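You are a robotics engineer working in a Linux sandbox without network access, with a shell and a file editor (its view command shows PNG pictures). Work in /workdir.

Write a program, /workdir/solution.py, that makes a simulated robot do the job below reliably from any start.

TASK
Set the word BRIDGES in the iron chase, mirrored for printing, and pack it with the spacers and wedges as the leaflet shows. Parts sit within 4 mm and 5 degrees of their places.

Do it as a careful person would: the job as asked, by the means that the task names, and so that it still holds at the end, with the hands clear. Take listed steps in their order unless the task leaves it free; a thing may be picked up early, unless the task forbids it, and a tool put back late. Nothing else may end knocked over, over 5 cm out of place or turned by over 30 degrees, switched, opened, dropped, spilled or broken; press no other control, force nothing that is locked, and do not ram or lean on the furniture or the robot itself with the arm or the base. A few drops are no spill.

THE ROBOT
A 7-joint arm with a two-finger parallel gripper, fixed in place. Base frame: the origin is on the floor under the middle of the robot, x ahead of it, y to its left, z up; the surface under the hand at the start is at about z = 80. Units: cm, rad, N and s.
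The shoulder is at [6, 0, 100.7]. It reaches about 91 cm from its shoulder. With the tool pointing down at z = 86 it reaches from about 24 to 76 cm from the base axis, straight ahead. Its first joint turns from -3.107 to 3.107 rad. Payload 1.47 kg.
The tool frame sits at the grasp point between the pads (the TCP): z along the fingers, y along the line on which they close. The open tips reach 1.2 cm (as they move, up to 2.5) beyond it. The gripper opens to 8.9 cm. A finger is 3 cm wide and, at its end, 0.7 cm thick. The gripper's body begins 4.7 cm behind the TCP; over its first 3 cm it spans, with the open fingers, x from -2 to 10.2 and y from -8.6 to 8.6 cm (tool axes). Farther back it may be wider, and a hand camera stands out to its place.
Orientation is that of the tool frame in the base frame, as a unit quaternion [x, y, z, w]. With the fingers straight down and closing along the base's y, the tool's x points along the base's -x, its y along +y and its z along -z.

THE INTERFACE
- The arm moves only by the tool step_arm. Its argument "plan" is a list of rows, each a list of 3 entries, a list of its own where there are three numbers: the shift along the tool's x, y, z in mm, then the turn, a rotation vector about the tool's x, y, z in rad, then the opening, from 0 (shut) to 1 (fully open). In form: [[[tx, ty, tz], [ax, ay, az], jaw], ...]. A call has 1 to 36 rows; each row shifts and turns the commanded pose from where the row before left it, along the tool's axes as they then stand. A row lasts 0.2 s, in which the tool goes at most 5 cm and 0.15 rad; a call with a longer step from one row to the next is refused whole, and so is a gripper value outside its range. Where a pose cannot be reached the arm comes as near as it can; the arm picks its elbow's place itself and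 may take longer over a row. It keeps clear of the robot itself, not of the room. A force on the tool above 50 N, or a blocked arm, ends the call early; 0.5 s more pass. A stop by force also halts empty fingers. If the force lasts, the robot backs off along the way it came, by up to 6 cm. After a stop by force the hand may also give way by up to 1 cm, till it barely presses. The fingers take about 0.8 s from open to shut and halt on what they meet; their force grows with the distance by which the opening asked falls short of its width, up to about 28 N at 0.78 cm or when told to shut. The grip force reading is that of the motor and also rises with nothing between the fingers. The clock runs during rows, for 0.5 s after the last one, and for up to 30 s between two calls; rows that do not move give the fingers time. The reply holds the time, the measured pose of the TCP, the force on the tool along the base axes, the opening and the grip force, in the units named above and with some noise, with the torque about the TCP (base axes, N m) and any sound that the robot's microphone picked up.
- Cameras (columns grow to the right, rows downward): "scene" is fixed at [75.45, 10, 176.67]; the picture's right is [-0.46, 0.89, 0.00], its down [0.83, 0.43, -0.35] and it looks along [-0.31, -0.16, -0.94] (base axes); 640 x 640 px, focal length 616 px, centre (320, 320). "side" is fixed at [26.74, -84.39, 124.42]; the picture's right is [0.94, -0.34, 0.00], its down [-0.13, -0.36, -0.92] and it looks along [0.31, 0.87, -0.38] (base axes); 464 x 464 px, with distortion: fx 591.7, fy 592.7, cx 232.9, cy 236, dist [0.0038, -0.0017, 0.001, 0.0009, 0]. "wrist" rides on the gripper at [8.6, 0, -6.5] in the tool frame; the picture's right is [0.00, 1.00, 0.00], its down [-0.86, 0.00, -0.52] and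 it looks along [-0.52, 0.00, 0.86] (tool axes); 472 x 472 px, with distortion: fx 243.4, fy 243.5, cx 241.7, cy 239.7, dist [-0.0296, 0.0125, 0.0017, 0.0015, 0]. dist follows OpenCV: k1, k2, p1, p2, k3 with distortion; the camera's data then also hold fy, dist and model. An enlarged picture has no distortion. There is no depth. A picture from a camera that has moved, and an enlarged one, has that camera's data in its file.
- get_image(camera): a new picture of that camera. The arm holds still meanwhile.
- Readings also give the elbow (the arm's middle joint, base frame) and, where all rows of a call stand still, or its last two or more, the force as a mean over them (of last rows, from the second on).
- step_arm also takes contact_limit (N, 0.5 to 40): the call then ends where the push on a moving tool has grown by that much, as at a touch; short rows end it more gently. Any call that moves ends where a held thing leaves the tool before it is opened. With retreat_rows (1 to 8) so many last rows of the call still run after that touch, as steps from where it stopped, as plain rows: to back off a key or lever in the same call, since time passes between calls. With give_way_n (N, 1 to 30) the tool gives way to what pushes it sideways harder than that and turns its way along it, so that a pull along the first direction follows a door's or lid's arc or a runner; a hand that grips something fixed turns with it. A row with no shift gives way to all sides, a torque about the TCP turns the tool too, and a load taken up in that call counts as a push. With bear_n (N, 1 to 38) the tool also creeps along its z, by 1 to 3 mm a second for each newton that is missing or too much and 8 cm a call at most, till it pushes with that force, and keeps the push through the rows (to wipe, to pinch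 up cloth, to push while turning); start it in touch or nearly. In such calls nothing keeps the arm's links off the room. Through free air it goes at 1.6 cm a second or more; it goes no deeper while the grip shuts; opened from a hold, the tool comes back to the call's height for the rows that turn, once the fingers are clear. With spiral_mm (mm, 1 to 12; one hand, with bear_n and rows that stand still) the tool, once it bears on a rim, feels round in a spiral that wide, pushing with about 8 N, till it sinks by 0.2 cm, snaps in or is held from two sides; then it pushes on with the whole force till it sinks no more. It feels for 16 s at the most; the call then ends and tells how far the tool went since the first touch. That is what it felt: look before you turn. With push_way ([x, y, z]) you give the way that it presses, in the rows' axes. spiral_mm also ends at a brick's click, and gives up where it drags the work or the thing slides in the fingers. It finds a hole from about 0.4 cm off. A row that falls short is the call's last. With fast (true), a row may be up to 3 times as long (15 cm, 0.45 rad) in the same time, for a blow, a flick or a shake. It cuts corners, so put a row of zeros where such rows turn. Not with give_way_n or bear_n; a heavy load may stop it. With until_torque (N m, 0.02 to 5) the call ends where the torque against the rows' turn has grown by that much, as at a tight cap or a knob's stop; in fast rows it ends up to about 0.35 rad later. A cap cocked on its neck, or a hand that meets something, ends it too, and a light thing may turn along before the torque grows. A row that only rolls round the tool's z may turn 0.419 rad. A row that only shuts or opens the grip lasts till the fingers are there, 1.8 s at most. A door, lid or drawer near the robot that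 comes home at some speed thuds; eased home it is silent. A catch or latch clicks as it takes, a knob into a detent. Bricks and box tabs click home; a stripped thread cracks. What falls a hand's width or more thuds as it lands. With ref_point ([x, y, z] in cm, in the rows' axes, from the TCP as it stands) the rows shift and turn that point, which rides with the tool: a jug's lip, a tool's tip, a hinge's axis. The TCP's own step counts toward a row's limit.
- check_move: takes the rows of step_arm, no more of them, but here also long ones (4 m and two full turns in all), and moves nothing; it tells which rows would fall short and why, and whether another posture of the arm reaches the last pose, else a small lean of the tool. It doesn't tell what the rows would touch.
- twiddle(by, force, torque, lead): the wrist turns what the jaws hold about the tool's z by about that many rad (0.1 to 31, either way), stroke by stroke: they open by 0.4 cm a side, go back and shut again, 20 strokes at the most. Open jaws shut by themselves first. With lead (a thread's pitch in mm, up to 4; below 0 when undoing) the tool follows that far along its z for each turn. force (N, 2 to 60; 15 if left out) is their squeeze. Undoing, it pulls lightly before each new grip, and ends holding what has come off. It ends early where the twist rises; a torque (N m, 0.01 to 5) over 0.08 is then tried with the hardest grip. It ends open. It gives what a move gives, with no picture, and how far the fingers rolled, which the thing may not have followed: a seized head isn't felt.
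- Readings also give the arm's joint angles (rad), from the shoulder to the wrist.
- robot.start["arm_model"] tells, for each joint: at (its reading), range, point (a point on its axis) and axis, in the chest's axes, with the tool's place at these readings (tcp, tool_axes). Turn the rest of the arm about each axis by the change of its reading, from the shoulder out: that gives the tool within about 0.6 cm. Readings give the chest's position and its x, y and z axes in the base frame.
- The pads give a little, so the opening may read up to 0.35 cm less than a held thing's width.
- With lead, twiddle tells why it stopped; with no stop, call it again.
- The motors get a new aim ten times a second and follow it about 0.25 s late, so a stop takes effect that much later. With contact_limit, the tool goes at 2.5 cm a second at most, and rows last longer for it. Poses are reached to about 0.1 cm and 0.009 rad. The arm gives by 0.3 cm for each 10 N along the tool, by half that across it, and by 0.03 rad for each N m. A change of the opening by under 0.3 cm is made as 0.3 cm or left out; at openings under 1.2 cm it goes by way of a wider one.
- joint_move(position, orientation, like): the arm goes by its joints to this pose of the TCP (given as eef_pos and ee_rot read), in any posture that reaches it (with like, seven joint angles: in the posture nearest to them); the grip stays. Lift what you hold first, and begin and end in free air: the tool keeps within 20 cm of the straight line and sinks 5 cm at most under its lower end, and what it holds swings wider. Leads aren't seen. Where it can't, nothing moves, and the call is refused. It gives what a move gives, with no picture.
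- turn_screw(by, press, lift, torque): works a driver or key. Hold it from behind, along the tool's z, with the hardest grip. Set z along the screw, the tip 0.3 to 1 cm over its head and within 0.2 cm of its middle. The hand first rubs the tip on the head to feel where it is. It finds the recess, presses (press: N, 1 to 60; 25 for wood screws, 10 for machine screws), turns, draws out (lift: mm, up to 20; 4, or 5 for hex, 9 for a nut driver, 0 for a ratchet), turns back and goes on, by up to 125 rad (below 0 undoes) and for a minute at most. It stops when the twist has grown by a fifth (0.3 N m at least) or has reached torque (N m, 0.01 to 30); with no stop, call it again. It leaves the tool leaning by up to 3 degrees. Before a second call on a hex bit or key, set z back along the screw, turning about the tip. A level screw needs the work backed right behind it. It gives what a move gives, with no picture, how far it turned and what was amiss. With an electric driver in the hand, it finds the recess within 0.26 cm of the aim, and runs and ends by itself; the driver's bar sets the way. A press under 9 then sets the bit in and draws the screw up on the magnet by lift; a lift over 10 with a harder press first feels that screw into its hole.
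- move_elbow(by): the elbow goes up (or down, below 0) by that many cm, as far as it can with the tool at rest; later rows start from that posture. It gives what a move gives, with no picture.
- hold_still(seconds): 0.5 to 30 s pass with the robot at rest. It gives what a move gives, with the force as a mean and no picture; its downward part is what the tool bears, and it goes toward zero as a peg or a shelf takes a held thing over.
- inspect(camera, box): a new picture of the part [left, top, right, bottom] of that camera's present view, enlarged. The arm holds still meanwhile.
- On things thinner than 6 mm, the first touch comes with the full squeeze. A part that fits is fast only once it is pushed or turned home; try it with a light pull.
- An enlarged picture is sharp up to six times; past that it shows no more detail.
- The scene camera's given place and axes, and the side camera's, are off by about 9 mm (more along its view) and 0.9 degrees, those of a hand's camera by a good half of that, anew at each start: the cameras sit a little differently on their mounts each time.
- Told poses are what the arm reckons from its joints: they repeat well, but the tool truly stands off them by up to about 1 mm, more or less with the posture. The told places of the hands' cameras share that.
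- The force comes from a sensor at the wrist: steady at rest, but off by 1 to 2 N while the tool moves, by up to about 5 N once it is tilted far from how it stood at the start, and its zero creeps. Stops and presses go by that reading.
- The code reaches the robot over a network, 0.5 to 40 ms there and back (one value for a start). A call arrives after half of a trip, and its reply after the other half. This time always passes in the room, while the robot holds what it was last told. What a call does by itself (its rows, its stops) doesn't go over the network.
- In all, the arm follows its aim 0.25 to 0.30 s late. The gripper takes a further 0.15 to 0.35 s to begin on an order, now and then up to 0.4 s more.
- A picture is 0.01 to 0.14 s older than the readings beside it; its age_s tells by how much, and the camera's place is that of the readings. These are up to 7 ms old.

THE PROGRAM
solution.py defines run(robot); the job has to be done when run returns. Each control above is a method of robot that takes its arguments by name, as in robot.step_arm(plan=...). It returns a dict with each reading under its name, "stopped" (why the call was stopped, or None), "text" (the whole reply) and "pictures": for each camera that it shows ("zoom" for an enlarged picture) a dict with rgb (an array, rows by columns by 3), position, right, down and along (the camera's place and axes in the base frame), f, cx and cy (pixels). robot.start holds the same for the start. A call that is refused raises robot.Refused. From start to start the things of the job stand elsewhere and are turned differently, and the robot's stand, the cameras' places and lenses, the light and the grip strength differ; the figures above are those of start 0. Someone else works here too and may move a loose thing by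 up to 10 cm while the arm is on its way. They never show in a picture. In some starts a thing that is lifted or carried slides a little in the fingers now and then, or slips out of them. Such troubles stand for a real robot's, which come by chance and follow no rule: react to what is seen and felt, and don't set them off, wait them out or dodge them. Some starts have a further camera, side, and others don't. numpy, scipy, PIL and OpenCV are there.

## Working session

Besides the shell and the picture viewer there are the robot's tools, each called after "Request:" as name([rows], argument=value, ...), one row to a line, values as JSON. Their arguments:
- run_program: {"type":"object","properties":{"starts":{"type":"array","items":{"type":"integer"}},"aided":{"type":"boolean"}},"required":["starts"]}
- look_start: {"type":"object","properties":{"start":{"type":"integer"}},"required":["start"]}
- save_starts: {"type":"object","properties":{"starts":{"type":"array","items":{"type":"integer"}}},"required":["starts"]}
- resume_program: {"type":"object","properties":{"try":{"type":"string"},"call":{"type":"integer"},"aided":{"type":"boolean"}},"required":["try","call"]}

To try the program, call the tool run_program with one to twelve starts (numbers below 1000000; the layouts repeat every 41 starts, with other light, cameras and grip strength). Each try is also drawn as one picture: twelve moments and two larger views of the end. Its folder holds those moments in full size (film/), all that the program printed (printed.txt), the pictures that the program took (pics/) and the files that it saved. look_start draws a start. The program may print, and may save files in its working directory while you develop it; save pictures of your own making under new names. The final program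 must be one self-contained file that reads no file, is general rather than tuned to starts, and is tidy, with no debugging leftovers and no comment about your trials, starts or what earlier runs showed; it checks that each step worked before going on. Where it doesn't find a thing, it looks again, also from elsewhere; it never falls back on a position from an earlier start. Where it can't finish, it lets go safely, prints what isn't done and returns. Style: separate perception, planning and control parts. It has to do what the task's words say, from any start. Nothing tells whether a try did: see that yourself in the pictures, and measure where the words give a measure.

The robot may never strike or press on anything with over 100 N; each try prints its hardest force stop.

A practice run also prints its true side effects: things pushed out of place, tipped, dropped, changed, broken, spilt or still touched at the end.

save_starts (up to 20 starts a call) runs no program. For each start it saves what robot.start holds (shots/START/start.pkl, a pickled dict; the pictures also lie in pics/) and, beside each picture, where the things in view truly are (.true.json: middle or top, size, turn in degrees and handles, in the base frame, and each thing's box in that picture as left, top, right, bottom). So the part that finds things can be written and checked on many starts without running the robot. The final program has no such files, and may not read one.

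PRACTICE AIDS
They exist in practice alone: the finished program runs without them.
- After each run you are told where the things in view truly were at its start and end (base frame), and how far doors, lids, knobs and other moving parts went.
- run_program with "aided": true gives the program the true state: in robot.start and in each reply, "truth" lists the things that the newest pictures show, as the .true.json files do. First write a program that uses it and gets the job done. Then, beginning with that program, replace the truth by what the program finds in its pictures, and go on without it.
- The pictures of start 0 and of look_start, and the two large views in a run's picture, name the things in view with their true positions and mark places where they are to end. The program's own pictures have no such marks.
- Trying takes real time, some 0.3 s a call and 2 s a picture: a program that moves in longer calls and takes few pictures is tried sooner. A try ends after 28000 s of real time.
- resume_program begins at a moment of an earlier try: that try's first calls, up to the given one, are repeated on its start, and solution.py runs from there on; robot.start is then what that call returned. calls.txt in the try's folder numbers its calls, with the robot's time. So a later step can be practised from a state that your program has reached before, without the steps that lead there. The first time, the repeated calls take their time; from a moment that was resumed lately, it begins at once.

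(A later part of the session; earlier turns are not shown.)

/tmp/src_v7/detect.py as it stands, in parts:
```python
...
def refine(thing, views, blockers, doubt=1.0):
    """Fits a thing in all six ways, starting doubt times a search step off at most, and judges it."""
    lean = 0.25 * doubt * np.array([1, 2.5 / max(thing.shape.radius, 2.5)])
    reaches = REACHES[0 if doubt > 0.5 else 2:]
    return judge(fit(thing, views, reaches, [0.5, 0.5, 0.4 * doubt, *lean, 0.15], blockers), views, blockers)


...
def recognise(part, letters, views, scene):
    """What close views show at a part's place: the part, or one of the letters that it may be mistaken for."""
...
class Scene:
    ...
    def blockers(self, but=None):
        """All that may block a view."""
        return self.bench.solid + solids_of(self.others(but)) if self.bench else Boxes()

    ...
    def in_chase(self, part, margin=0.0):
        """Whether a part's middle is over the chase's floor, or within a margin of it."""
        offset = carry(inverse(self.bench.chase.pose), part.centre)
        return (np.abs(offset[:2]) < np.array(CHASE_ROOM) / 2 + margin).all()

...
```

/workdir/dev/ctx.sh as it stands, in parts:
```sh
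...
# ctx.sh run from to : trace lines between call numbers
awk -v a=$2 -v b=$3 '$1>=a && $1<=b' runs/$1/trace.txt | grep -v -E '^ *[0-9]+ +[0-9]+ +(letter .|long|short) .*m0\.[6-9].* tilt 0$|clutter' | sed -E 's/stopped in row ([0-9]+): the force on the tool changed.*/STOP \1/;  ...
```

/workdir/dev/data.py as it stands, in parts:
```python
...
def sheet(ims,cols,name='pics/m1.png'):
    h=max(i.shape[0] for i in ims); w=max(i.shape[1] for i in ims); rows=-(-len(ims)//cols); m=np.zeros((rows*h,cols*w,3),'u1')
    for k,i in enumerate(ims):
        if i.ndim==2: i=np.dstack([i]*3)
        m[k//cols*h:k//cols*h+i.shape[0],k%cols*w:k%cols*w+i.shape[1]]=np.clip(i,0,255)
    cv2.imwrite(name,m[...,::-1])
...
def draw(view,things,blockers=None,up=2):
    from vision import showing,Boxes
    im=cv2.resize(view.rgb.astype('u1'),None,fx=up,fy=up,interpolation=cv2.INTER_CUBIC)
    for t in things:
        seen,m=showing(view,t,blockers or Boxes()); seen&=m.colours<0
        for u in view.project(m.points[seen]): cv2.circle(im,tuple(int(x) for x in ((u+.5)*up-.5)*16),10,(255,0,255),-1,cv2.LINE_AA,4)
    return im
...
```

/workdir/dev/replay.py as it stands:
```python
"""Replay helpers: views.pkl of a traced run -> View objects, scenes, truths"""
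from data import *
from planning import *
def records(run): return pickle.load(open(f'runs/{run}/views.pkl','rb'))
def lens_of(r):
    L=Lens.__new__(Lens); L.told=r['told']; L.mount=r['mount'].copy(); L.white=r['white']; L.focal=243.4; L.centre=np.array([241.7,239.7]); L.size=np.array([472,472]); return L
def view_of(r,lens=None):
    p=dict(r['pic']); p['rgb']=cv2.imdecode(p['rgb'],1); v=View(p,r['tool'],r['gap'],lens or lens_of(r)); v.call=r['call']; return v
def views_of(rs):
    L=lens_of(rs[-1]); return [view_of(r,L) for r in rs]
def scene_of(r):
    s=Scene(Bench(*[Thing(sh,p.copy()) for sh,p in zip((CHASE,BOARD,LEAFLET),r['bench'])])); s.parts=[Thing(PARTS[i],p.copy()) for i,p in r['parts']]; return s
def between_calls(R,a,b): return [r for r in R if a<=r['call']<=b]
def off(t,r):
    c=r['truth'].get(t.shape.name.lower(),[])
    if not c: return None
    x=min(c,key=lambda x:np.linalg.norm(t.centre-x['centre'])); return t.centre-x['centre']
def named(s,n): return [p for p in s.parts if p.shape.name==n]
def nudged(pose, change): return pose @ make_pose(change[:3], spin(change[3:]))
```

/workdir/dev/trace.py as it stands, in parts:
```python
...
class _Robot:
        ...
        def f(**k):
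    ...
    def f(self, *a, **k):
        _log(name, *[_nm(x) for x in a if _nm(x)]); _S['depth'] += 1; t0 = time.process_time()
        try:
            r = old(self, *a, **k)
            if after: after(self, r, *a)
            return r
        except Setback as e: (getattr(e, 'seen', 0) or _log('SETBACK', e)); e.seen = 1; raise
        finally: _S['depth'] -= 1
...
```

Request:
run_program(starts=[63,64,66,61,53,48], aided=true)

```text
start 63: the program ran to its end; ended at 945 s after 696 calls; force stops 0; side effects: none; picture: runs/024_start63/film.png
truly, at the start (base frame, cm): long spacer middle [65.6, -17.8, 82.3], turned -90.0 degrees; letter b block middle [50.4, 29.4, 82.7], turned -118.0 degrees; letter r block middle [73.9, 31.0, 81.2], turned -127.0 degrees; letter i block middle [59.0, 23.9, 82.7], turned -162.0 degrees; letter d block middle [50.1, 37.5, 82.7], turned 33.0 degrees; letter g block middle [54.6, 22.9, 82.7], turned -87.0 degrees; letter e block middle [66.3, 30.1, 82.7], turned -82.0 degrees; letter s block middle [54.9, -18.0, 82.7], turned -142.0 degrees; short spacer middle [53.8, -23.7, 82.3], turned -16.0 degrees; long spacer middle [60.9, -17.8, 82.3], turned -90.0 degrees; short wedge middle [52.5, 13.4, 83.4], turned -90.0 degrees; long wedge middle [52.5, 0.9, 83.4], turned -90.0 degrees
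truly, at the end (base frame, cm): long spacer middle [65.8, 5.9, 82.7], turned -90.0 degrees; letter b block middle [63.1, -2.8, 83.1], turned -90.0 degrees; letter r block middle [63.1, -0.2, 83.1], turned -90.0 degrees; letter i block middle [63.1, 1.8, 83.1], turned -90.0 degrees; letter d block middle [63.1, 3.9, 83.1], turned -90.0 degrees; letter g block middle [63.1, 6.8, 83.1], turned -90.0 degrees; letter e block middle [63.1, 9.3, 83.1], turned -90.0 degrees; letter s block middle [63.1, 11.6, 83.1], turned -90.0 degrees; short spacer middle [63.1, 13.5, 82.7], turned 0.0 degrees; long spacer middle [60.4, 5.9, 82.7], turned -89.0 degrees; short wedge middle [63.0, 15.1, 83.8], turned -180.0 degrees; long wedge middle [59.0, 5.9, 83.8], turned -90.0 degrees; typesetting board middle [59.1, 5.9, 80.7], turned -90.0 degrees; iron chase middle [62.3, 5.9, 82.1], turned -90.0 degrees; printing forme leaflet middle [79.4, 4.5, 93.3], turned -90.0 degrees
truly, parts that move: label printer print key slides from 0 (shut) to 3 (open) mm: -0 at the start, -0 to -0 on the way, -0 at the end; booklet stapler lever turns from 0 (shut) to 48 (open) degrees: -0 at the start, -0 to -0 on the way, -0 at the end; embossing press lever turns from 0 (shut) to 48 (open) degrees: -0 at the start, -0 to -0 on the way, -0 at the end
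chaos long spacer
Looking again: the long spacer slipped out.
chaos long wedge
Looking again: the long wedge slipped out.
chaos short wedge
Looking again: the short wedge slipped out.
BRIDGES is set and packed.
calls 696 t 944.9 cpu 180 MB 275

start 64: the program ran to its end; ended at 1193 s after 836 calls; force stops 0; side effects: none; picture: runs/024_start64/film.png
truly, at the start (base frame, cm): long spacer middle [64.2, -23.3, 82.3], turned -89.0 degrees; letter b block middle [49.7, 29.2, 82.7], turned 135.0 degrees; letter r block middle [67.0, 34.1, 82.7], turned 9.0 degrees; letter i block middle [60.2, 19.2, 82.7], turned -76.0 degrees; letter d block middle [50.8, 38.1, 81.2], turned -95.0 degrees; letter g block middle [50.4, 19.7, 82.7], turned 148.0 degrees; letter e block middle [71.8, 27.5, 81.1], turned 53.0 degrees; letter s block middle [50.1, -20.2, 82.7], turned -6.0 degrees; short spacer middle [54.4, -32.9, 82.3], turned 21.0 degrees; long spacer middle [60.9, -22.8, 82.3], turned -90.0 degrees; short wedge middle [52.5, 8.4, 83.4], turned -90.0 degrees; long wedge middle [52.5, -4.1, 83.4], turned -90.0 degrees; booklet middle [65.0, -46.0, 80.3], turned -97.0 degrees; booklet middle [65.0, -46.0, 80.1], turned -86.0 degrees; typesetting board middle [59.1, 0.9, 80.7], turned -90.0 degrees; box tag middle [65.0, -61.0, 80.0], turned -86.0 degrees
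truly, at the end (base frame, cm): long spacer middle [60.4, 1.0, 82.7], turned 91.0 degrees; letter b block middle [63.1, -7.8, 83.1], turned -90.0 degrees; letter r block middle [63.1, -5.1, 83.1], turned -90.0 degrees; letter i block middle [63.1, -3.1, 83.1], turned -90.0 degrees; letter d block middle [63.1, -1.1, 83.1], turned -90.0 degrees; letter g block middle [63.1, 1.8, 83.1], turned -90.0 degrees; letter e block middle [63.1, 4.3, 83.1], turned -90.0 degrees; letter s block middle [63.1, 6.6, 83.1], turned -90.0 degrees; short spacer middle [63.1, 8.5, 82.7], turned 0.0 degrees; long spacer middle [65.8, 0.9, 82.7], turned -90.0 degrees; short wedge middle [63.1, 10.1, 83.8], turned -180.0 degrees; long wedge middle [59.0, 0.9, 83.8], turned 90.0 degrees; typesetting board middle [59.1, 0.9, 80.7], turned -90.0 degrees; iron chase middle [62.3, 0.9, 82.1], turned -90.0 degrees; printing forme leaflet middle [79.4, -0.5, 93.3], turned -90.0 degrees
truly, parts that move: label printer print key slides from 0 (shut) to 3 (open) mm: -0 at the start, -0 to -0 on the way, -0 at the end; embossing press lever turns from 0 (shut) to 48 (open) degrees: -0 at the start, -0 to -0 on the way, -0 at the end
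Looking again: the fingers did not close on the letter G as they should.
chaos long spacer
Looking again: the long spacer slipped out.
chaos long wedge
Looking again: the long wedge slipped out.
BRIDGES is set and packed.
calls 836 t 1193.0 cpu 222 MB 273

start 66: the program ran to its end; ended at 1167 s after 845 calls; force stops 0; side effects: none; picture: runs/024_start66/film.png
truly, at the start (base frame, cm): long spacer middle [70.6, -17.8, 82.3], turned -90.0 degrees; letter b block middle [59.6, 29.4, 82.7], turned -86.0 degrees; letter r block middle [76.8, 38.0, 81.2], turned -94.0 degrees; letter i block middle [68.6, 22.9, 82.7], turned -88.0 degrees; letter d block middle [57.5, 42.8, 81.2], turned 176.0 degrees; letter g block middle [55.4, 25.0, 82.7], turned -141.0 degrees; letter e block middle [64.9, 30.5, 82.7], turned 9.0 degrees; letter s block middle [55.8, -23.6, 82.7], turned -55.0 degrees; short spacer middle [59.4, -23.7, 82.3], turned -67.0 degrees; long spacer middle [56.2, -13.0, 82.3], turned -172.0 degrees; short wedge middle [57.5, 13.4, 83.4], turned -90.0 degrees; long wedge middle [54.9, -8.1, 83.4], turned 1.0 degrees; typesetting board middle [64.1, 5.9, 80.7], turned -90.0 degrees; iron chase middle [67.3, 5.9, 82.1], turned -90.0 degrees
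truly, at the end (base frame, cm): long spacer middle [70.8, 5.9, 82.7], turned -90.0 degrees; letter b block middle [68.1, -2.8, 83.1], turned -90.0 degrees; letter r block middle [68.1, -0.1, 83.1], turned -90.0 degrees; letter i block middle [68.1, 1.9, 83.1], turned -90.0 degrees; letter d block middle [68.1, 3.9, 83.1], turned -90.0 degrees; letter g block middle [68.1, 6.8, 83.1], turned -90.0 degrees; letter e block middle [68.1, 9.3, 83.1], turned -90.0 degrees; letter s block middle [68.1, 11.6, 83.1], turned -90.0 degrees; short spacer middle [68.1, 13.5, 82.7], turned 0.0 degrees; long spacer middle [65.4, 5.9, 82.7], turned -89.0 degrees; short wedge middle [68.0, 15.1, 83.8], turned -180.0 degrees; long wedge middle [63.9, 5.9, 83.8], turned 90.0 degrees; typesetting board middle [64.1, 5.9, 80.7], turned -90.0 degrees; iron chase middle [67.3, 5.9, 82.1], turned -90.0 degrees
truly, parts that move: label printer print key slides from 0 (shut) to 3 (open) mm: -0 at the start, -0 to -0 on the way, -0 at the end
chaos long spacer
Looking again: the long spacer slipped out.
chaos long spacer
Looking again: the long spacer slipped out.
chaos letter E
Looking again: the letter E slipped out.
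Looking again: the short spacer is no longer there.
chaos short spacer
Looking again: the short spacer slipped out.
BRIDGES is set and packed.
calls 845 t 1167.0 cpu 211 MB 273

start 61: the program ran to its end; ended at 1247 s after 884 calls; force stops 0; side effects: none; picture: runs/024_start61/film.png
truly, at the start (base frame, cm): long spacer middle [70.6, -27.8, 82.3], turned -90.0 degrees; letter b block middle [59.1, 22.1, 82.7], turned 107.0 degrees; letter r block middle [72.4, 20.8, 82.7], turned -162.0 degrees; letter i block middle [65.2, 16.8, 82.7], turned 22.0 degrees; letter d block middle [49.3, 25.3, 81.2], turned -67.0 degrees; letter g block middle [60.2, 14.5, 82.7], turned -174.0 degrees; letter e block middle [78.9, 21.5, 81.2], turned -5.0 degrees; letter s block middle [60.8, -40.1, 81.9], turned -41.0 degrees; short spacer middle [60.7, -21.0, 82.3], turned 93.0 degrees; long spacer middle [65.9, -27.8, 82.3], turned -90.0 degrees; short wedge middle [57.5, 3.4, 83.4], turned -90.0 degrees; long wedge middle [55.8, -21.4, 83.4], turned -60.0 degrees
truly, at the end (base frame, cm): long spacer middle [65.4, -4.0, 82.7], turned -89.0 degrees; letter b block middle [68.1, -12.8, 83.1], turned -90.0 degrees; letter r block middle [68.1, -10.1, 83.1], turned -90.0 degrees; letter i block middle [68.1, -8.1, 83.1], turned 90.0 degrees; letter d block middle [68.1, -6.1, 83.1], turned -90.0 degrees; letter g block middle [68.1, -3.2, 83.1], turned -90.0 degrees; letter e block middle [68.1, -0.7, 83.1], turned -90.0 degrees; letter s block middle [68.1, 1.6, 83.1], turned -90.0 degrees; short spacer middle [68.1, 3.5, 82.7], turned -180.0 degrees; long spacer middle [70.8, -4.0, 82.7], turned -90.0 degrees; short wedge middle [68.0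, 5.1, 83.8], turned -180.0 degrees; long wedge middle [63.9, -4.0, 83.8], turned -90.0 degrees; typesetting board middle [64.1, -4.1, 80.7], turned -90.0 degrees; iron chase middle [67.3, -4.1, 82.1], turned -90.0 degrees
truly, parts that move: label printer print key slides from 0 (shut) to 3 (open) mm: -0 at the start, -0 to -0 on the way, -0 at the end
chaos long spacer
Looking again: the long spacer slipped out.
chaos letter R
Looking again: the letter R slipped out.
chaos letter S
Looking again: the letter S slipped out.
chaos short wedge
Looking again: the short wedge slipped out.
BRIDGES is set and packed.
calls 884 t 1247.1 cpu 230 MB 278

start 53: the program ran to its end; ended at 1604 s after 1107 calls; force stops 0; side effects: none; picture: runs/024_start53/film.png
truly, at the start (base frame, cm): long spacer middle [60.6, -37.8, 82.3], turned -90.0 degrees; letter b block middle [49.6, 9.4, 82.7], turned -86.0 degrees; letter r block middle [57.2, 18.7, 82.7], turned 78.0 degrees; letter i block middle [57.6, 2.6, 82.7], turned 75.0 degrees; letter d block middle [48.1, 19.7, 82.7], turned -50.0 degrees; letter g block middle [46.5, 4.3, 82.7], turned -51.0 degrees; letter e block middle [63.1, 15.5, 82.7], turned -147.0 degrees; letter s block middle [52.1, -50.9, 81.2], turned 9.0 degrees; short spacer middle [55.3, -42.5, 82.3], turned 5.0 degrees; long spacer middle [45.4, -40.0, 82.3], turned 7.0 degrees; short wedge middle [47.5, -6.6, 83.4], turned -90.0 degrees; long wedge middle [49.8, -28.9, 83.4], turned -5.0 degrees; iron chase middle [57.3, -14.1, 82.1], turned -90.0 degrees; typesetting board middle [54.1, -14.1, 80.7], turned -90.0 degrees; printing forme leaflet middle [74.4, -15.5, 93.3], turned -90.0 degrees
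truly, at the end (base frame, cm): long spacer middle [60.8, -14.2, 83.1], turned -90.0 degrees; letter b block middle [58.1, -22.8, 83.1], turned -90.0 degrees; letter r block middle [58.1, -20.1, 83.1], turned -90.0 degrees; letter i block middle [58.0, -18.1, 83.1], turned 90.0 degrees; letter d block middle [58.0, -16.1, 83.1], turned -90.0 degrees; letter g block middle [58.0, -13.2, 83.1], turned -90.0 degrees; letter e block middle [58.0, -10.7, 83.1], turned -90.0 degrees; letter s block middle [51.1, 3.4, 82.7], turned -2.0 degrees; short spacer middle [52.3, 10.6, 82.1], turned 171.0 degrees; long spacer middle [45.4, -40.0, 82.3], turned 7.0 degrees; short wedge middle [47.5, -6.6, 83.4], turned -90.0 degrees; long wedge middle [49.8, -28.9, 83.4], turned -5.0 degrees; typesetting board middle [54.1, -14.1, 80.7], turned -90.0 degrees; iron chase middle [57.3, -14.1, 82.1], turned -90.0 degrees; printing forme leaflet middle [74.4, -15.5, 93.3], turned -90.0 degrees; loan card middle [58.0, 25.0, 80.1], turned -180.0 degrees
truly, parts that move: label printer print key slides from 0 (shut) to 3 (open) mm: -0 at the start, -0 to -0 on the way, -0 at the end; embossing press lever turns from 0 (shut) to 48 (open) degrees: -0 at the start, -0 to -0 on the way, -0 at the end; blue mailer left side turns from 90 (shut) to 0 (open) degrees: 0 at the start, 0 to 0 on the way, 0 at the end
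chaos long spacer
Looking again: the long spacer slipped out.
chaos long spacer
Looking again: the long spacer slipped out.
chaos letter G
Looking again: the letter G slipped out.
Looking again: the short spacer cannot be taken.
chaos short spacer
Looking again: the short spacer slipped out.
Not in place: far spacer, letter S, short spacer, near spacer, long wedge, short wedge.
calls 1107 t 1603.5 cpu 403 MB 276

start 48: the program ran to its end; ended at 1134 s after 791 calls; force stops 0; side effects: none; picture: runs/024_start48/film.png
truly, at the start (base frame, cm): long spacer middle [55.6, -32.8, 82.3], turned -90.0 degrees; letter b block middle [46.1, 19.4, 82.7], turned 156.0 degrees; letter r block middle [57.2, 22.8, 82.7], turned 52.0 degrees; letter i block middle [47.5, 7.0, 82.7], turned 9.0 degrees; letter d block middle [39.7, 23.3, 82.7], turned 19.0 degrees; letter g block middle [44.6, 7.9, 82.7], turned -87.0 degrees; letter e block middle [53.6, 14.4, 82.7], turned -90.0 degrees; letter s block middle [41.7, -38.6, 82.7], turned -98.0 degrees; short spacer middle [46.0, -30.0, 82.3], turned 105.0 degrees; long spacer middle [50.9, -32.8, 82.3], turned -90.0 degrees; short wedge middle [42.5, -1.6, 83.4], turned -90.0 degrees; long wedge middle [43.1, -16.6, 83.4], turned 89.0 degrees; iron chase middle [52.3, -9.1, 82.1], turned -90.0 degrees; typesetting board middle [49.1, -9.1, 80.7], turned -90.0 degrees; printing forme leaflet middle [69.4, -10.5, 93.3], turned -90.0 degrees; loan card middle [53.0, 30.0, 80.1], turned -180.0 degrees
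truly, at the end (base frame, cm): long spacer middle [55.8, -9.1, 82.7], turned -90.0 degrees; letter b block middle [53.1, -17.8, 83.1], turned -90.0 degrees; letter r block middle [53.1, -15.1, 83.1], turned -90.0 degrees; letter i block middle [53.1, -13.1, 83.1], turned 90.0 degrees; letter d block middle [53.1, -11.1, 83.1], turned -90.0 degrees; letter g block middle [53.1, -8.2, 83.1], turned -90.0 degrees; letter e block middle [53.1, -5.7, 83.1], turned -90.0 degrees; letter s block middle [53.1, -3.4, 83.1], turned -90.0 degrees; short spacer middle [53.1, -1.5, 82.7], turned -180.0 degrees; long spacer middle [50.4, -9.1, 82.7], turned -89.0 degrees; short wedge middle [53.0, 0.1, 83.8], turned -180.0 degrees; long wedge middle [49.0, -9.1, 83.8], turned 90.0 degrees; iron chase middle [52.3, -9.1, 82.1], turned -90.0 degrees; typesetting board middle [49.1, -9.1, 80.7], turned -90.0 degrees; printing forme leaflet middle [69.4, -10.5, 93.3], turned -90.0 degrees; loan card middle [53.0, 30.0, 80.1], turned -180.0 degrees
truly, parts that move: label printer print key slides from 0 (shut) to 3 (open) mm: -0 at the start, -0 to -0 on the way, -0 at the end; booklet stapler lever turns from 0 (shut) to 48 (open) degrees: -0 at the start, -0 to -0 on the way, -0 at the end
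chaos letter B
Looking again: the letter B slipped out.
chaos letter D
Looking again: the letter D slipped out.
chaos letter G
Looking again: the letter G slipped out.
BRIDGES is set and packed.
calls 791 t 1133.5 cpu 223 MB 274
```

```bash
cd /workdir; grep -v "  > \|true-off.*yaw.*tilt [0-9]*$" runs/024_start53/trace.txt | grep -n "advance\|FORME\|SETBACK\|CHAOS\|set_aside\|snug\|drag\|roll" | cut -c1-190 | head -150
```

```text
7: 101   104 advance far spacer long spacer
13: 117   156   CHAOS drop long spacer [ 60.52 -37.85  88.27   1.57   0.    -0.  ]
14: 120   158   SETBACK the long spacer slipped out
18: 145   178 advance far spacer long spacer
24: 161   204   CHAOS drop long spacer [ 59.09 -16.93  88.68   1.57   0.04   0.  ]
25: 164   207   SETBACK the long spacer slipped out
31: 189   230   FORME far spacer 4.11,-1.57,z0.73 [-0. -3. -1.] NOT
32: 189   230 advance far spacer long spacer
39: 219   269  snug long spacer far spacer
42: 232   285   FORME far spacer 0.15,-0.03,z0.59 [-1. -2.  0.] NOT
43: 232   285 advance far spacer long spacer
46: 238   291 advance letter B letter B
53: 266   329  snug letter B letter B
56: 279   345   FORME far spacer 0.19,-0.05,z0.61 [-1. -3.  0.] NOT | B -0.04,0.06
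57: 279   345 advance far spacer long spacer
60: 285   350 advance letter R letter R
67: 313   393  snug letter R letter R
70: 326   409   FORME far spacer 0.18,0.06,z0.33 [-1. -2.  0.] NOT | B -0.02,0.00 | R -0.04,0.03 m0.63
71: 326   409 advance far spacer long spacer
76: 338   424  set_aside letter R far spacer
83: 338   424   drag letter R
84: 345   471 advance far spacer long spacer
87: 351   476 advance letter R letter R
92: 357   484  set_aside letter R letter R
98: 373   511 advance letter R letter R
105: 401   552  snug letter R letter R
108: 414   567   FORME far spacer 0.06,-0.02,z0.53 [-1. -2.  0.] NOT | B -0.09,0.01 | R -0.10,-0.03
109: 414   567 advance far spacer long spacer
112: 420   572 advance letter I letter I
119: 449   612  snug letter I letter I
122: 462   628   FORME far spacer 0.05,-0.01,z0.50 [-1. -3.  0.] NOT | B -0.08,0.01 | R -0.08,-0.01 | I -0.09,0.04
123: 462   628 advance far spacer long spacer
126: 468   634 advance letter D letter D
133: 496   674  snug letter D letter D
136: 509   689   FORME far spacer 0.14,0.01,z0.54 [-1. -3.  0.] NOT | B 0.01,0.04 | R 0.01,0.02 | I 0.04,0.02 | D 0.00,0.05
138: 512   699 advance far spacer long spacer
143: 524   712  set_aside letter D far spacer
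150: 524   712   drag letter D
151: 531   759 advance far spacer long spacer
154: 537   765 advance letter D letter D
159: 543   772  set_aside letter D letter D
165: 559   800 advance letter D letter D
172: 588   840  snug letter D letter D
175: 601   855   FORME far spacer 0.08,-0.02,z0.52 [-1. -2.  0.] NOT | B -0.04,0.00 | R -0.03,-0.01 | I 0.00,-0.01 | D -0.00,0.04
176: 601   855 advance far spacer long spacer
179: 607   862 advance letter G letter G
185: 623   881   CHAOS drop letter G [46.36  4.47 88.35  2.26 -0.    0.  ]
186: 626   884   SETBACK the letter G slipped out
190: 654   904 advance letter G letter G
197: 679   940  snug letter G letter G
200: 692   956   FORME far spacer 0.15,-0.03,z0.49 [-1. -2.  0.] NOT | B -0.00,-0.00 | R 0.01,-0.01 | I 0.04,-0.00 | D 0.09,0.02 | G 0.04,0.03
201: 692   956 advance far spacer long spacer
204: 698   962 advance letter E letter E
211: 723  1000  snug letter E letter E
214: 736  1016   FORME far spacer 0.09,-0.04,z0.57 [-1. -2.  0.] NOT | B -0.05,0.00 | R -0.04,-0.02 | I -0.01,-0.03 | D 0.05,-0.03 | G 0.04,-0.04 m0.63 | E -0.02,0.03
215: 736  1016 advance far spacer long spacer
218: 742  1022 advance letter S letter S
223: 748  1030  set_aside letter S letter S
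229: 764  1058 advance letter S letter S
236: 789  1095  snug letter S letter S
239: 802  1110   FORME far spacer 0.05,0.06,z0.37 [-1. -2.  0.] NOT | B -0.01,0.01 m0.63 | R -0.02,-0.02 m0.64 | I 0.06,-0.06 | D 0.05,-0.04 | G 0.05,-0.05 | E 0.07,0.02 | S 0.09,0.01
240: 802  1110 advance far spacer long spacer
245: 814  1125  set_aside letter S far spacer
252: 814  1125   drag letter S
253: 821  1167 advance far spacer long spacer
256: 827  1173 advance letter S letter S
259: 833  1180  snug letter S letter S
262: 846  1196   FORME far spacer 0.12,-0.01,z0.44 [-1. -3.  0.] NOT | B -0.02,0.01 | R -0.00,-0.02 | I 0.02,-0.05 | D 0.07,-0.03 | G 0.09,-0.05 m0.64 | E 0.10,0.02 | S -0.80,0.03 NOT
263: 846  1196 advance far spacer long spacer
266: 852  1203 advance letter S letter S
269: 858  1210  snug letter S letter S
272: 871  1227   FORME far spacer 0.11,0.02,z0.36 [-2. -3. -0.] NOT | B -0.01,-0.00 | R -0.00,-0.02 | I 0.02,-0.05 | D 0.07,-0.05 | G 0.09,-0.06 | E 0.12,-0.01 | S 0.10,-0.01
273: 871  1227 advance far spacer long spacer
276: 877  1235 advance short spacer short spacer
283: 901  1277  snug short spacer short spacer
286: 914  1293   FORME far spacer 0.13,-0.03,z0.44 [-2. -3. -0.] NOT | B -0.01,-0.01 | R 0.01,-0.03 | I 0.02,-0.05 | D 0.09,-0.05 | G 0.10,-0.06 m0.65 | E 0.12,-0.00 | S 0.13,-0.02 | short s
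287: 914  1293 advance far spacer long spacer
290: 920  1301  snug long spacer far spacer
293: 926  1308  set_aside short spacer far spacer
300: 926  1308   drag short spacer
301: 933  1350 advance far spacer long spacer
305: 942  1364 advance short spacer short spacer
308: 948  1370  snug short spacer short spacer
311: 961  1390   FORME far spacer 0.10,-0.06,z0.60 [-2. -2.  0.] NOT | B -0.03,0.03 | R -0.02,-0.01 | I 0.01,-0.03 | D 0.05,-0.04 m0.64 | G 0.07,-0.07 m0.60 | E 0.08,-0.01 | S 0.09,-0.01 m0.
312: 961  1390 advance far spacer long spacer
315: 967  1398 advance short spacer short spacer
318: 973  1406  snug short spacer short spacer
321: 986  1423   FORME far spacer 0.09,-0.02,z0.52 [-2. -3.  0.] NOT | B -0.04,0.01 | R -0.03,-0.02 | I -0.00,-0.04 | D 0.05,-0.04 | G 0.06,-0.06 | E 0.08,-0.00 | S 0.07,-0.00 | short spacer
322: 986  1423 advance far spacer long spacer
327: 998  1438  set_aside short spacer far spacer
334: 998  1438   drag short spacer
335: 998  1438    SETBACK the short spacer cannot be taken
341:1023  1489   FORME far spacer 0.11,-0.04,z0.59 [-2. -3.  0.] NOT | B -0.05,0.03 | R -0.04,-0.00 | I -0.01,-0.05 | D 0.03,-0.04 | G 0.05,-0.06 m0.63 | E 0.07,-0.01 | S 0.07,-0.01 | short 
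342:1023  1489 advance far spacer long spacer
345:1029  1496  snug long spacer far spacer
348:1035  1504  set_aside short spacer far spacer
356:1051  1545 advance far spacer long spacer
361:1063  1558  set_aside short spacer far spacer
367:1074  1573    CHAOS drop short spacer [51.08 10.81 87.84 -0.    0.    0.  ]
368:1077  1576    SETBACK the short spacer slipped out
```

```bash
cd /workdir; awk '$1>=164 && $1<=345' runs/024_start53/trace.txt | cut -c1-175 | sed 's/stopped in row/ST/; s/: the force.*//' | grep -v "letter [A-Z] \[.*yaw\|wedge \[\|short spacer \[" | head -70; cat > dev/u29.py <<'EOF'
from replay import *
R=records('024_start53'); ims=[]
for a,b in ((226,232),(232,238)):
    rs=between_calls(R,a+1,b); V=views_of(rs); s=scene_of(rs[-1]); p=max(named(s,'long spacer'),key=lambda p:s.in_chase(p)); bl=s.blockers(p); print(len(V),off(p,rs[-1]),rs[-1]['truth']['long spacer'])
    t=recognise(p,[],V,s); f=refine(p,V,bl); print(off(t,rs[-1]),t.match,off(f,rs[-1]),f.match)
    ims+=[draw(v,[t],bl) for v in V[:2]]
sheet(ims,2)
EOF
python3 dev/u29.py
```

```text
 164   207   SETBACK the long spacer slipped out
 164   207 recover
 165   208  survey
 183   221   long spacer [ 45.3  -40.08  82.27] yaw 7 tilt 0 m0.85/16 true-off [-0.1  -0.08 -0.03] yaw 7.0 tilt 0
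 183   221   long spacer [ 59.14 -18.36  83.17] yaw 89 tilt 3 m0.83/16 true-off [-0.06 -0.16 -0.13] yaw -91.0 tilt 3
 183   221   clutter [[72.0, 26.0], [74.0, 26.0]] 2
 183   221  check_forme
 189   230   chase True [0.04 0.03] 0.0 m0.77
 189   230   FORME far spacer 4.11,-1.57,z0.73 [-0. -3. -1.] NOT
 189   230 advance far spacer long spacer
 189   230  examine long spacer
 195   236   long spacer [ 59.19 -18.3   82.99] yaw 89 tilt 4 m0.84/20 true-off [-0.01 -0.1  -0.31] yaw -91.0 tilt 3 2 views
 195   236  pick long spacer
 201   246   > 14r lim 4 at [59.25, -18.12, 85.53] F [-0.2, 0.4, -0.1] gap 1.87 
 203   248   gap 1.29 open 1.9 stance [ 59.24 -18.12  88.52   1.56  -0.06   0.01] q [-0.6  0.4  0.3  1.8 -0.2  1.  -1.7]
 203   248  set_in far spacer
 206   249   held [-0.03  0.   -0.07] [ 0.   2.1 -0. ] long spacer [ 58.92 -13.75  86.14] yaw -90 tilt 5 m0.91/9 true-off [-0.08 -0.05 -0.26] yaw -90.0 tilt 3
 206   249   chase True [ 0.03 -0.01] 0.1 m0.87
 208   253   > 10r lim 2.5 at [58.99, -13.68, 86.09] F [-0.3, 0.6, -0.5] gap 1.29 
 209   257   > 15r lim 1.3 at [58.99, -14.58, 86.06] F [-0.3, 0.5, -0.4] gap 1.29 
 210   259   > 7r lim 3 at [58.98, -14.33, 85.62] F [-0.3, 0.5, 0.0] gap 1.29 
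 211   260   > 3r lim 2 at [58.95, -14.23, 85.62] F [-0.3, 0.5, -0.3] gap 1.29 
 212   261   > 18r lim 2 at [58.98, -14.25, 85.55] F [-0.5, 0.4, 0.1] gap 1.29 ST 5
 214   264   > 17r lim 2 at [59.02, -14.24, 85.52] F [-0.6, 0.7, 0.8] gap 1.29 ST 5
 216   266   > 17r lim 2 at [59.03, -14.26, 85.5] F [-0.1, 0.2, 0.6] gap 1.29 ST 5
 219   269  snug long spacer far spacer
 223   274   > 9r lim 3 at [56.59, -14.4, 84.74] F [-0.4, 0.2, 0.0] gap 0.0 
 224   276   > 9r lim 3.2 at [58.3, -14.37, 84.65] F [-0.5, 0.5, -0.2] gap 0.0 
 225   279   > 16r lim 1.2 at [58.77, -14.38, 84.73] F [-1.1, 0.5, 0.4] gap 0.0 ST 10
 226   280  check_forme
 232   285   chase True [-0.01  0.03] 0.1 m0.67
 232   285   FORME far spacer 0.15,-0.03,z0.59 [-1. -2.  0.] NOT
 232   285 advance far spacer long spacer
 232   285  examine long spacer
 238   291   long spacer [ 60.77 -14.3   82.82] yaw -90 tilt 3 m0.83/19 true-off [-0.03 -0.1  -0.38] yaw -90.0 tilt 3 2 views
 238   291 advance letter B letter B
 238   291  examine letter B
 244   298  pick letter B
 250   307   > 13r lim 4 at [49.55, 9.81, 85.11] F [-0.3, 0.3, -0.1] gap 5.2 
 252   310   gap 4.01 open 5.2 stance [49.57  9.8  88.1   1.64  0.    0.  ] q [-0.6  0.1  0.9  2.3 -0.1  0.9 -1.4]
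 252   310  set_in letter B
 255   314   chase True [0.04 0.15] 0.0 m0.84
 257   318   > 10r lim 2.5 at [56.94, -21.68, 85.97] F [-0.4, 0.7, -0.4] gap 4.01 
 258   321   > 13r lim 1.3 at [56.92, -22.39, 85.98] F [-0.5, 0.6, -0.3] gap 4.01 
 259   322   > 20r lim 2 at [56.95, -22.41, 85.92] F [-0.4, 1.0, -0.1] gap 4.01 ST 3
 261   324   > 19r lim 2 at [56.94, -22.41, 85.92] F [-0.8, 0.8, 0.3] gap 4.01 ST 3
 263   326   > 19r lim 2 at [56.96, -22.41, 85.92] F [-0.7, 0.7, 0.1] gap 4.01 ST 3
 266   329  snug letter B letter B
 270   334   > 9r lim 3 at [53.16, -22.93, 85.43] F [-0.4, 0.4, 0.1] gap 0.0 
 271   335   > 6r lim 3.2 at [54.36, -22.86, 85.43] F [-0.5, 0.6, -0.1] gap 0.0 
 272   338   > 15r lim 1.2 at [54.77, -22.89, 85.44] F [-0.7, 0.2, -0.3] gap 0.0 ST 11
 273   340  check_forme
 279   345   chase True [-0.03 -0.11] 0.1 m0.63
 279   345   FORME far spacer 0.19,-0.05,z0.61 [-1. -3.  0.] NOT | B -0.04,0.06
 279   345 advance far spacer long spacer
 279   345  examine long spacer
 285   350   long spacer [ 60.78 -14.31  82.84] yaw -90 tilt 3 m0.82/19 true-off [-0.02 -0.11 -0.36] yaw -90.0 tilt 3 2 views
 285   350 advance letter R letter R
 285   350  examine letter R
 291   357  pick letter R
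 297   368   > 13r lim 4 at [57.15, 18.17, 85.02] F [-0.5, 0.5, -0.1] gap 4.59 
 299   371   gap 4.01 open 4.6 stance [57.17 18.21 88.03  1.35 -0.   -0.  ] q [-0.3  0.4  0.7  1.9 -0.3  1.  -0.8]
 299   371  set_in letter R
 302   377   chase True [-0.06  0.09] -0.3 m0.84
 304   381   > 10r lim 2.5 at [56.8, -18.99, 85.97] F [-0.5, 0.1, -0.3] gap 4.01 
 305   384   > 13r lim 1.3 at [56.84, -19.69, 86.0] F [-0.4, 0.6, -0.6] gap 4.01 
 306   386   > 18r lim 2 at [56.83, -19.69, 85.8] F [-0.8, 0.6, 0.4] gap 4.01 ST 6
 308   388   > 14r lim 2 at [56.8, -19.69, 85.79] F [-0.9, 0.7, 0.7] gap 4.01 ST 4
 310   390   > 14r lim 2 at [56.82, -19.69, 85.79] F [-0.2, 0.5, 0.1] gap 4.01 ST 3
 313   393  snug letter R letter R
2 [-0.09 -0.21 -0.2 ] [{'name': 'long spacer', 'centre': [60.8, -14.2, 83.2], 'size': [19.9, 1.3, 1.6], 'yaw': -90.0, 'tilt': 3, 'foot_top_z': [81.9, 84.4]}, {'name': 'long spacer', 'centre': [45.4, -40.0, 82.3], 'size': [19.9, 1.3, 1.6], 'yaw': 7.0, 'tilt': 0, 'foot_top_z': [81.5, 83.1]}]
[-0.1  -0.13  0.03] 0.8392484505411333 [-0.1  -0.13  0.03] 0.8392435876216474
2 [-0.09 -0.13  0.02] [{'name': 'long spacer', 'centre': [60.8, -14.2, 83.2], 'size': [19.9, 1.3, 1.6], 'yaw': -90.0, 'tilt': 3, 'foot_top_z': [81.9, 84.4]}, {'name': 'long spacer', 'centre': [45.4, -40.0, 82.3], 'size': [19.9, 1.3, 1.6], 'yaw': 7.0, 'tilt': 0, 'foot_top_z': [81.5, 83.1]}]
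[-0.03 -0.1  -0.38] 0.8350851508011602 [-0.03 -0.1  -0.37] 0.8330687314244951
```

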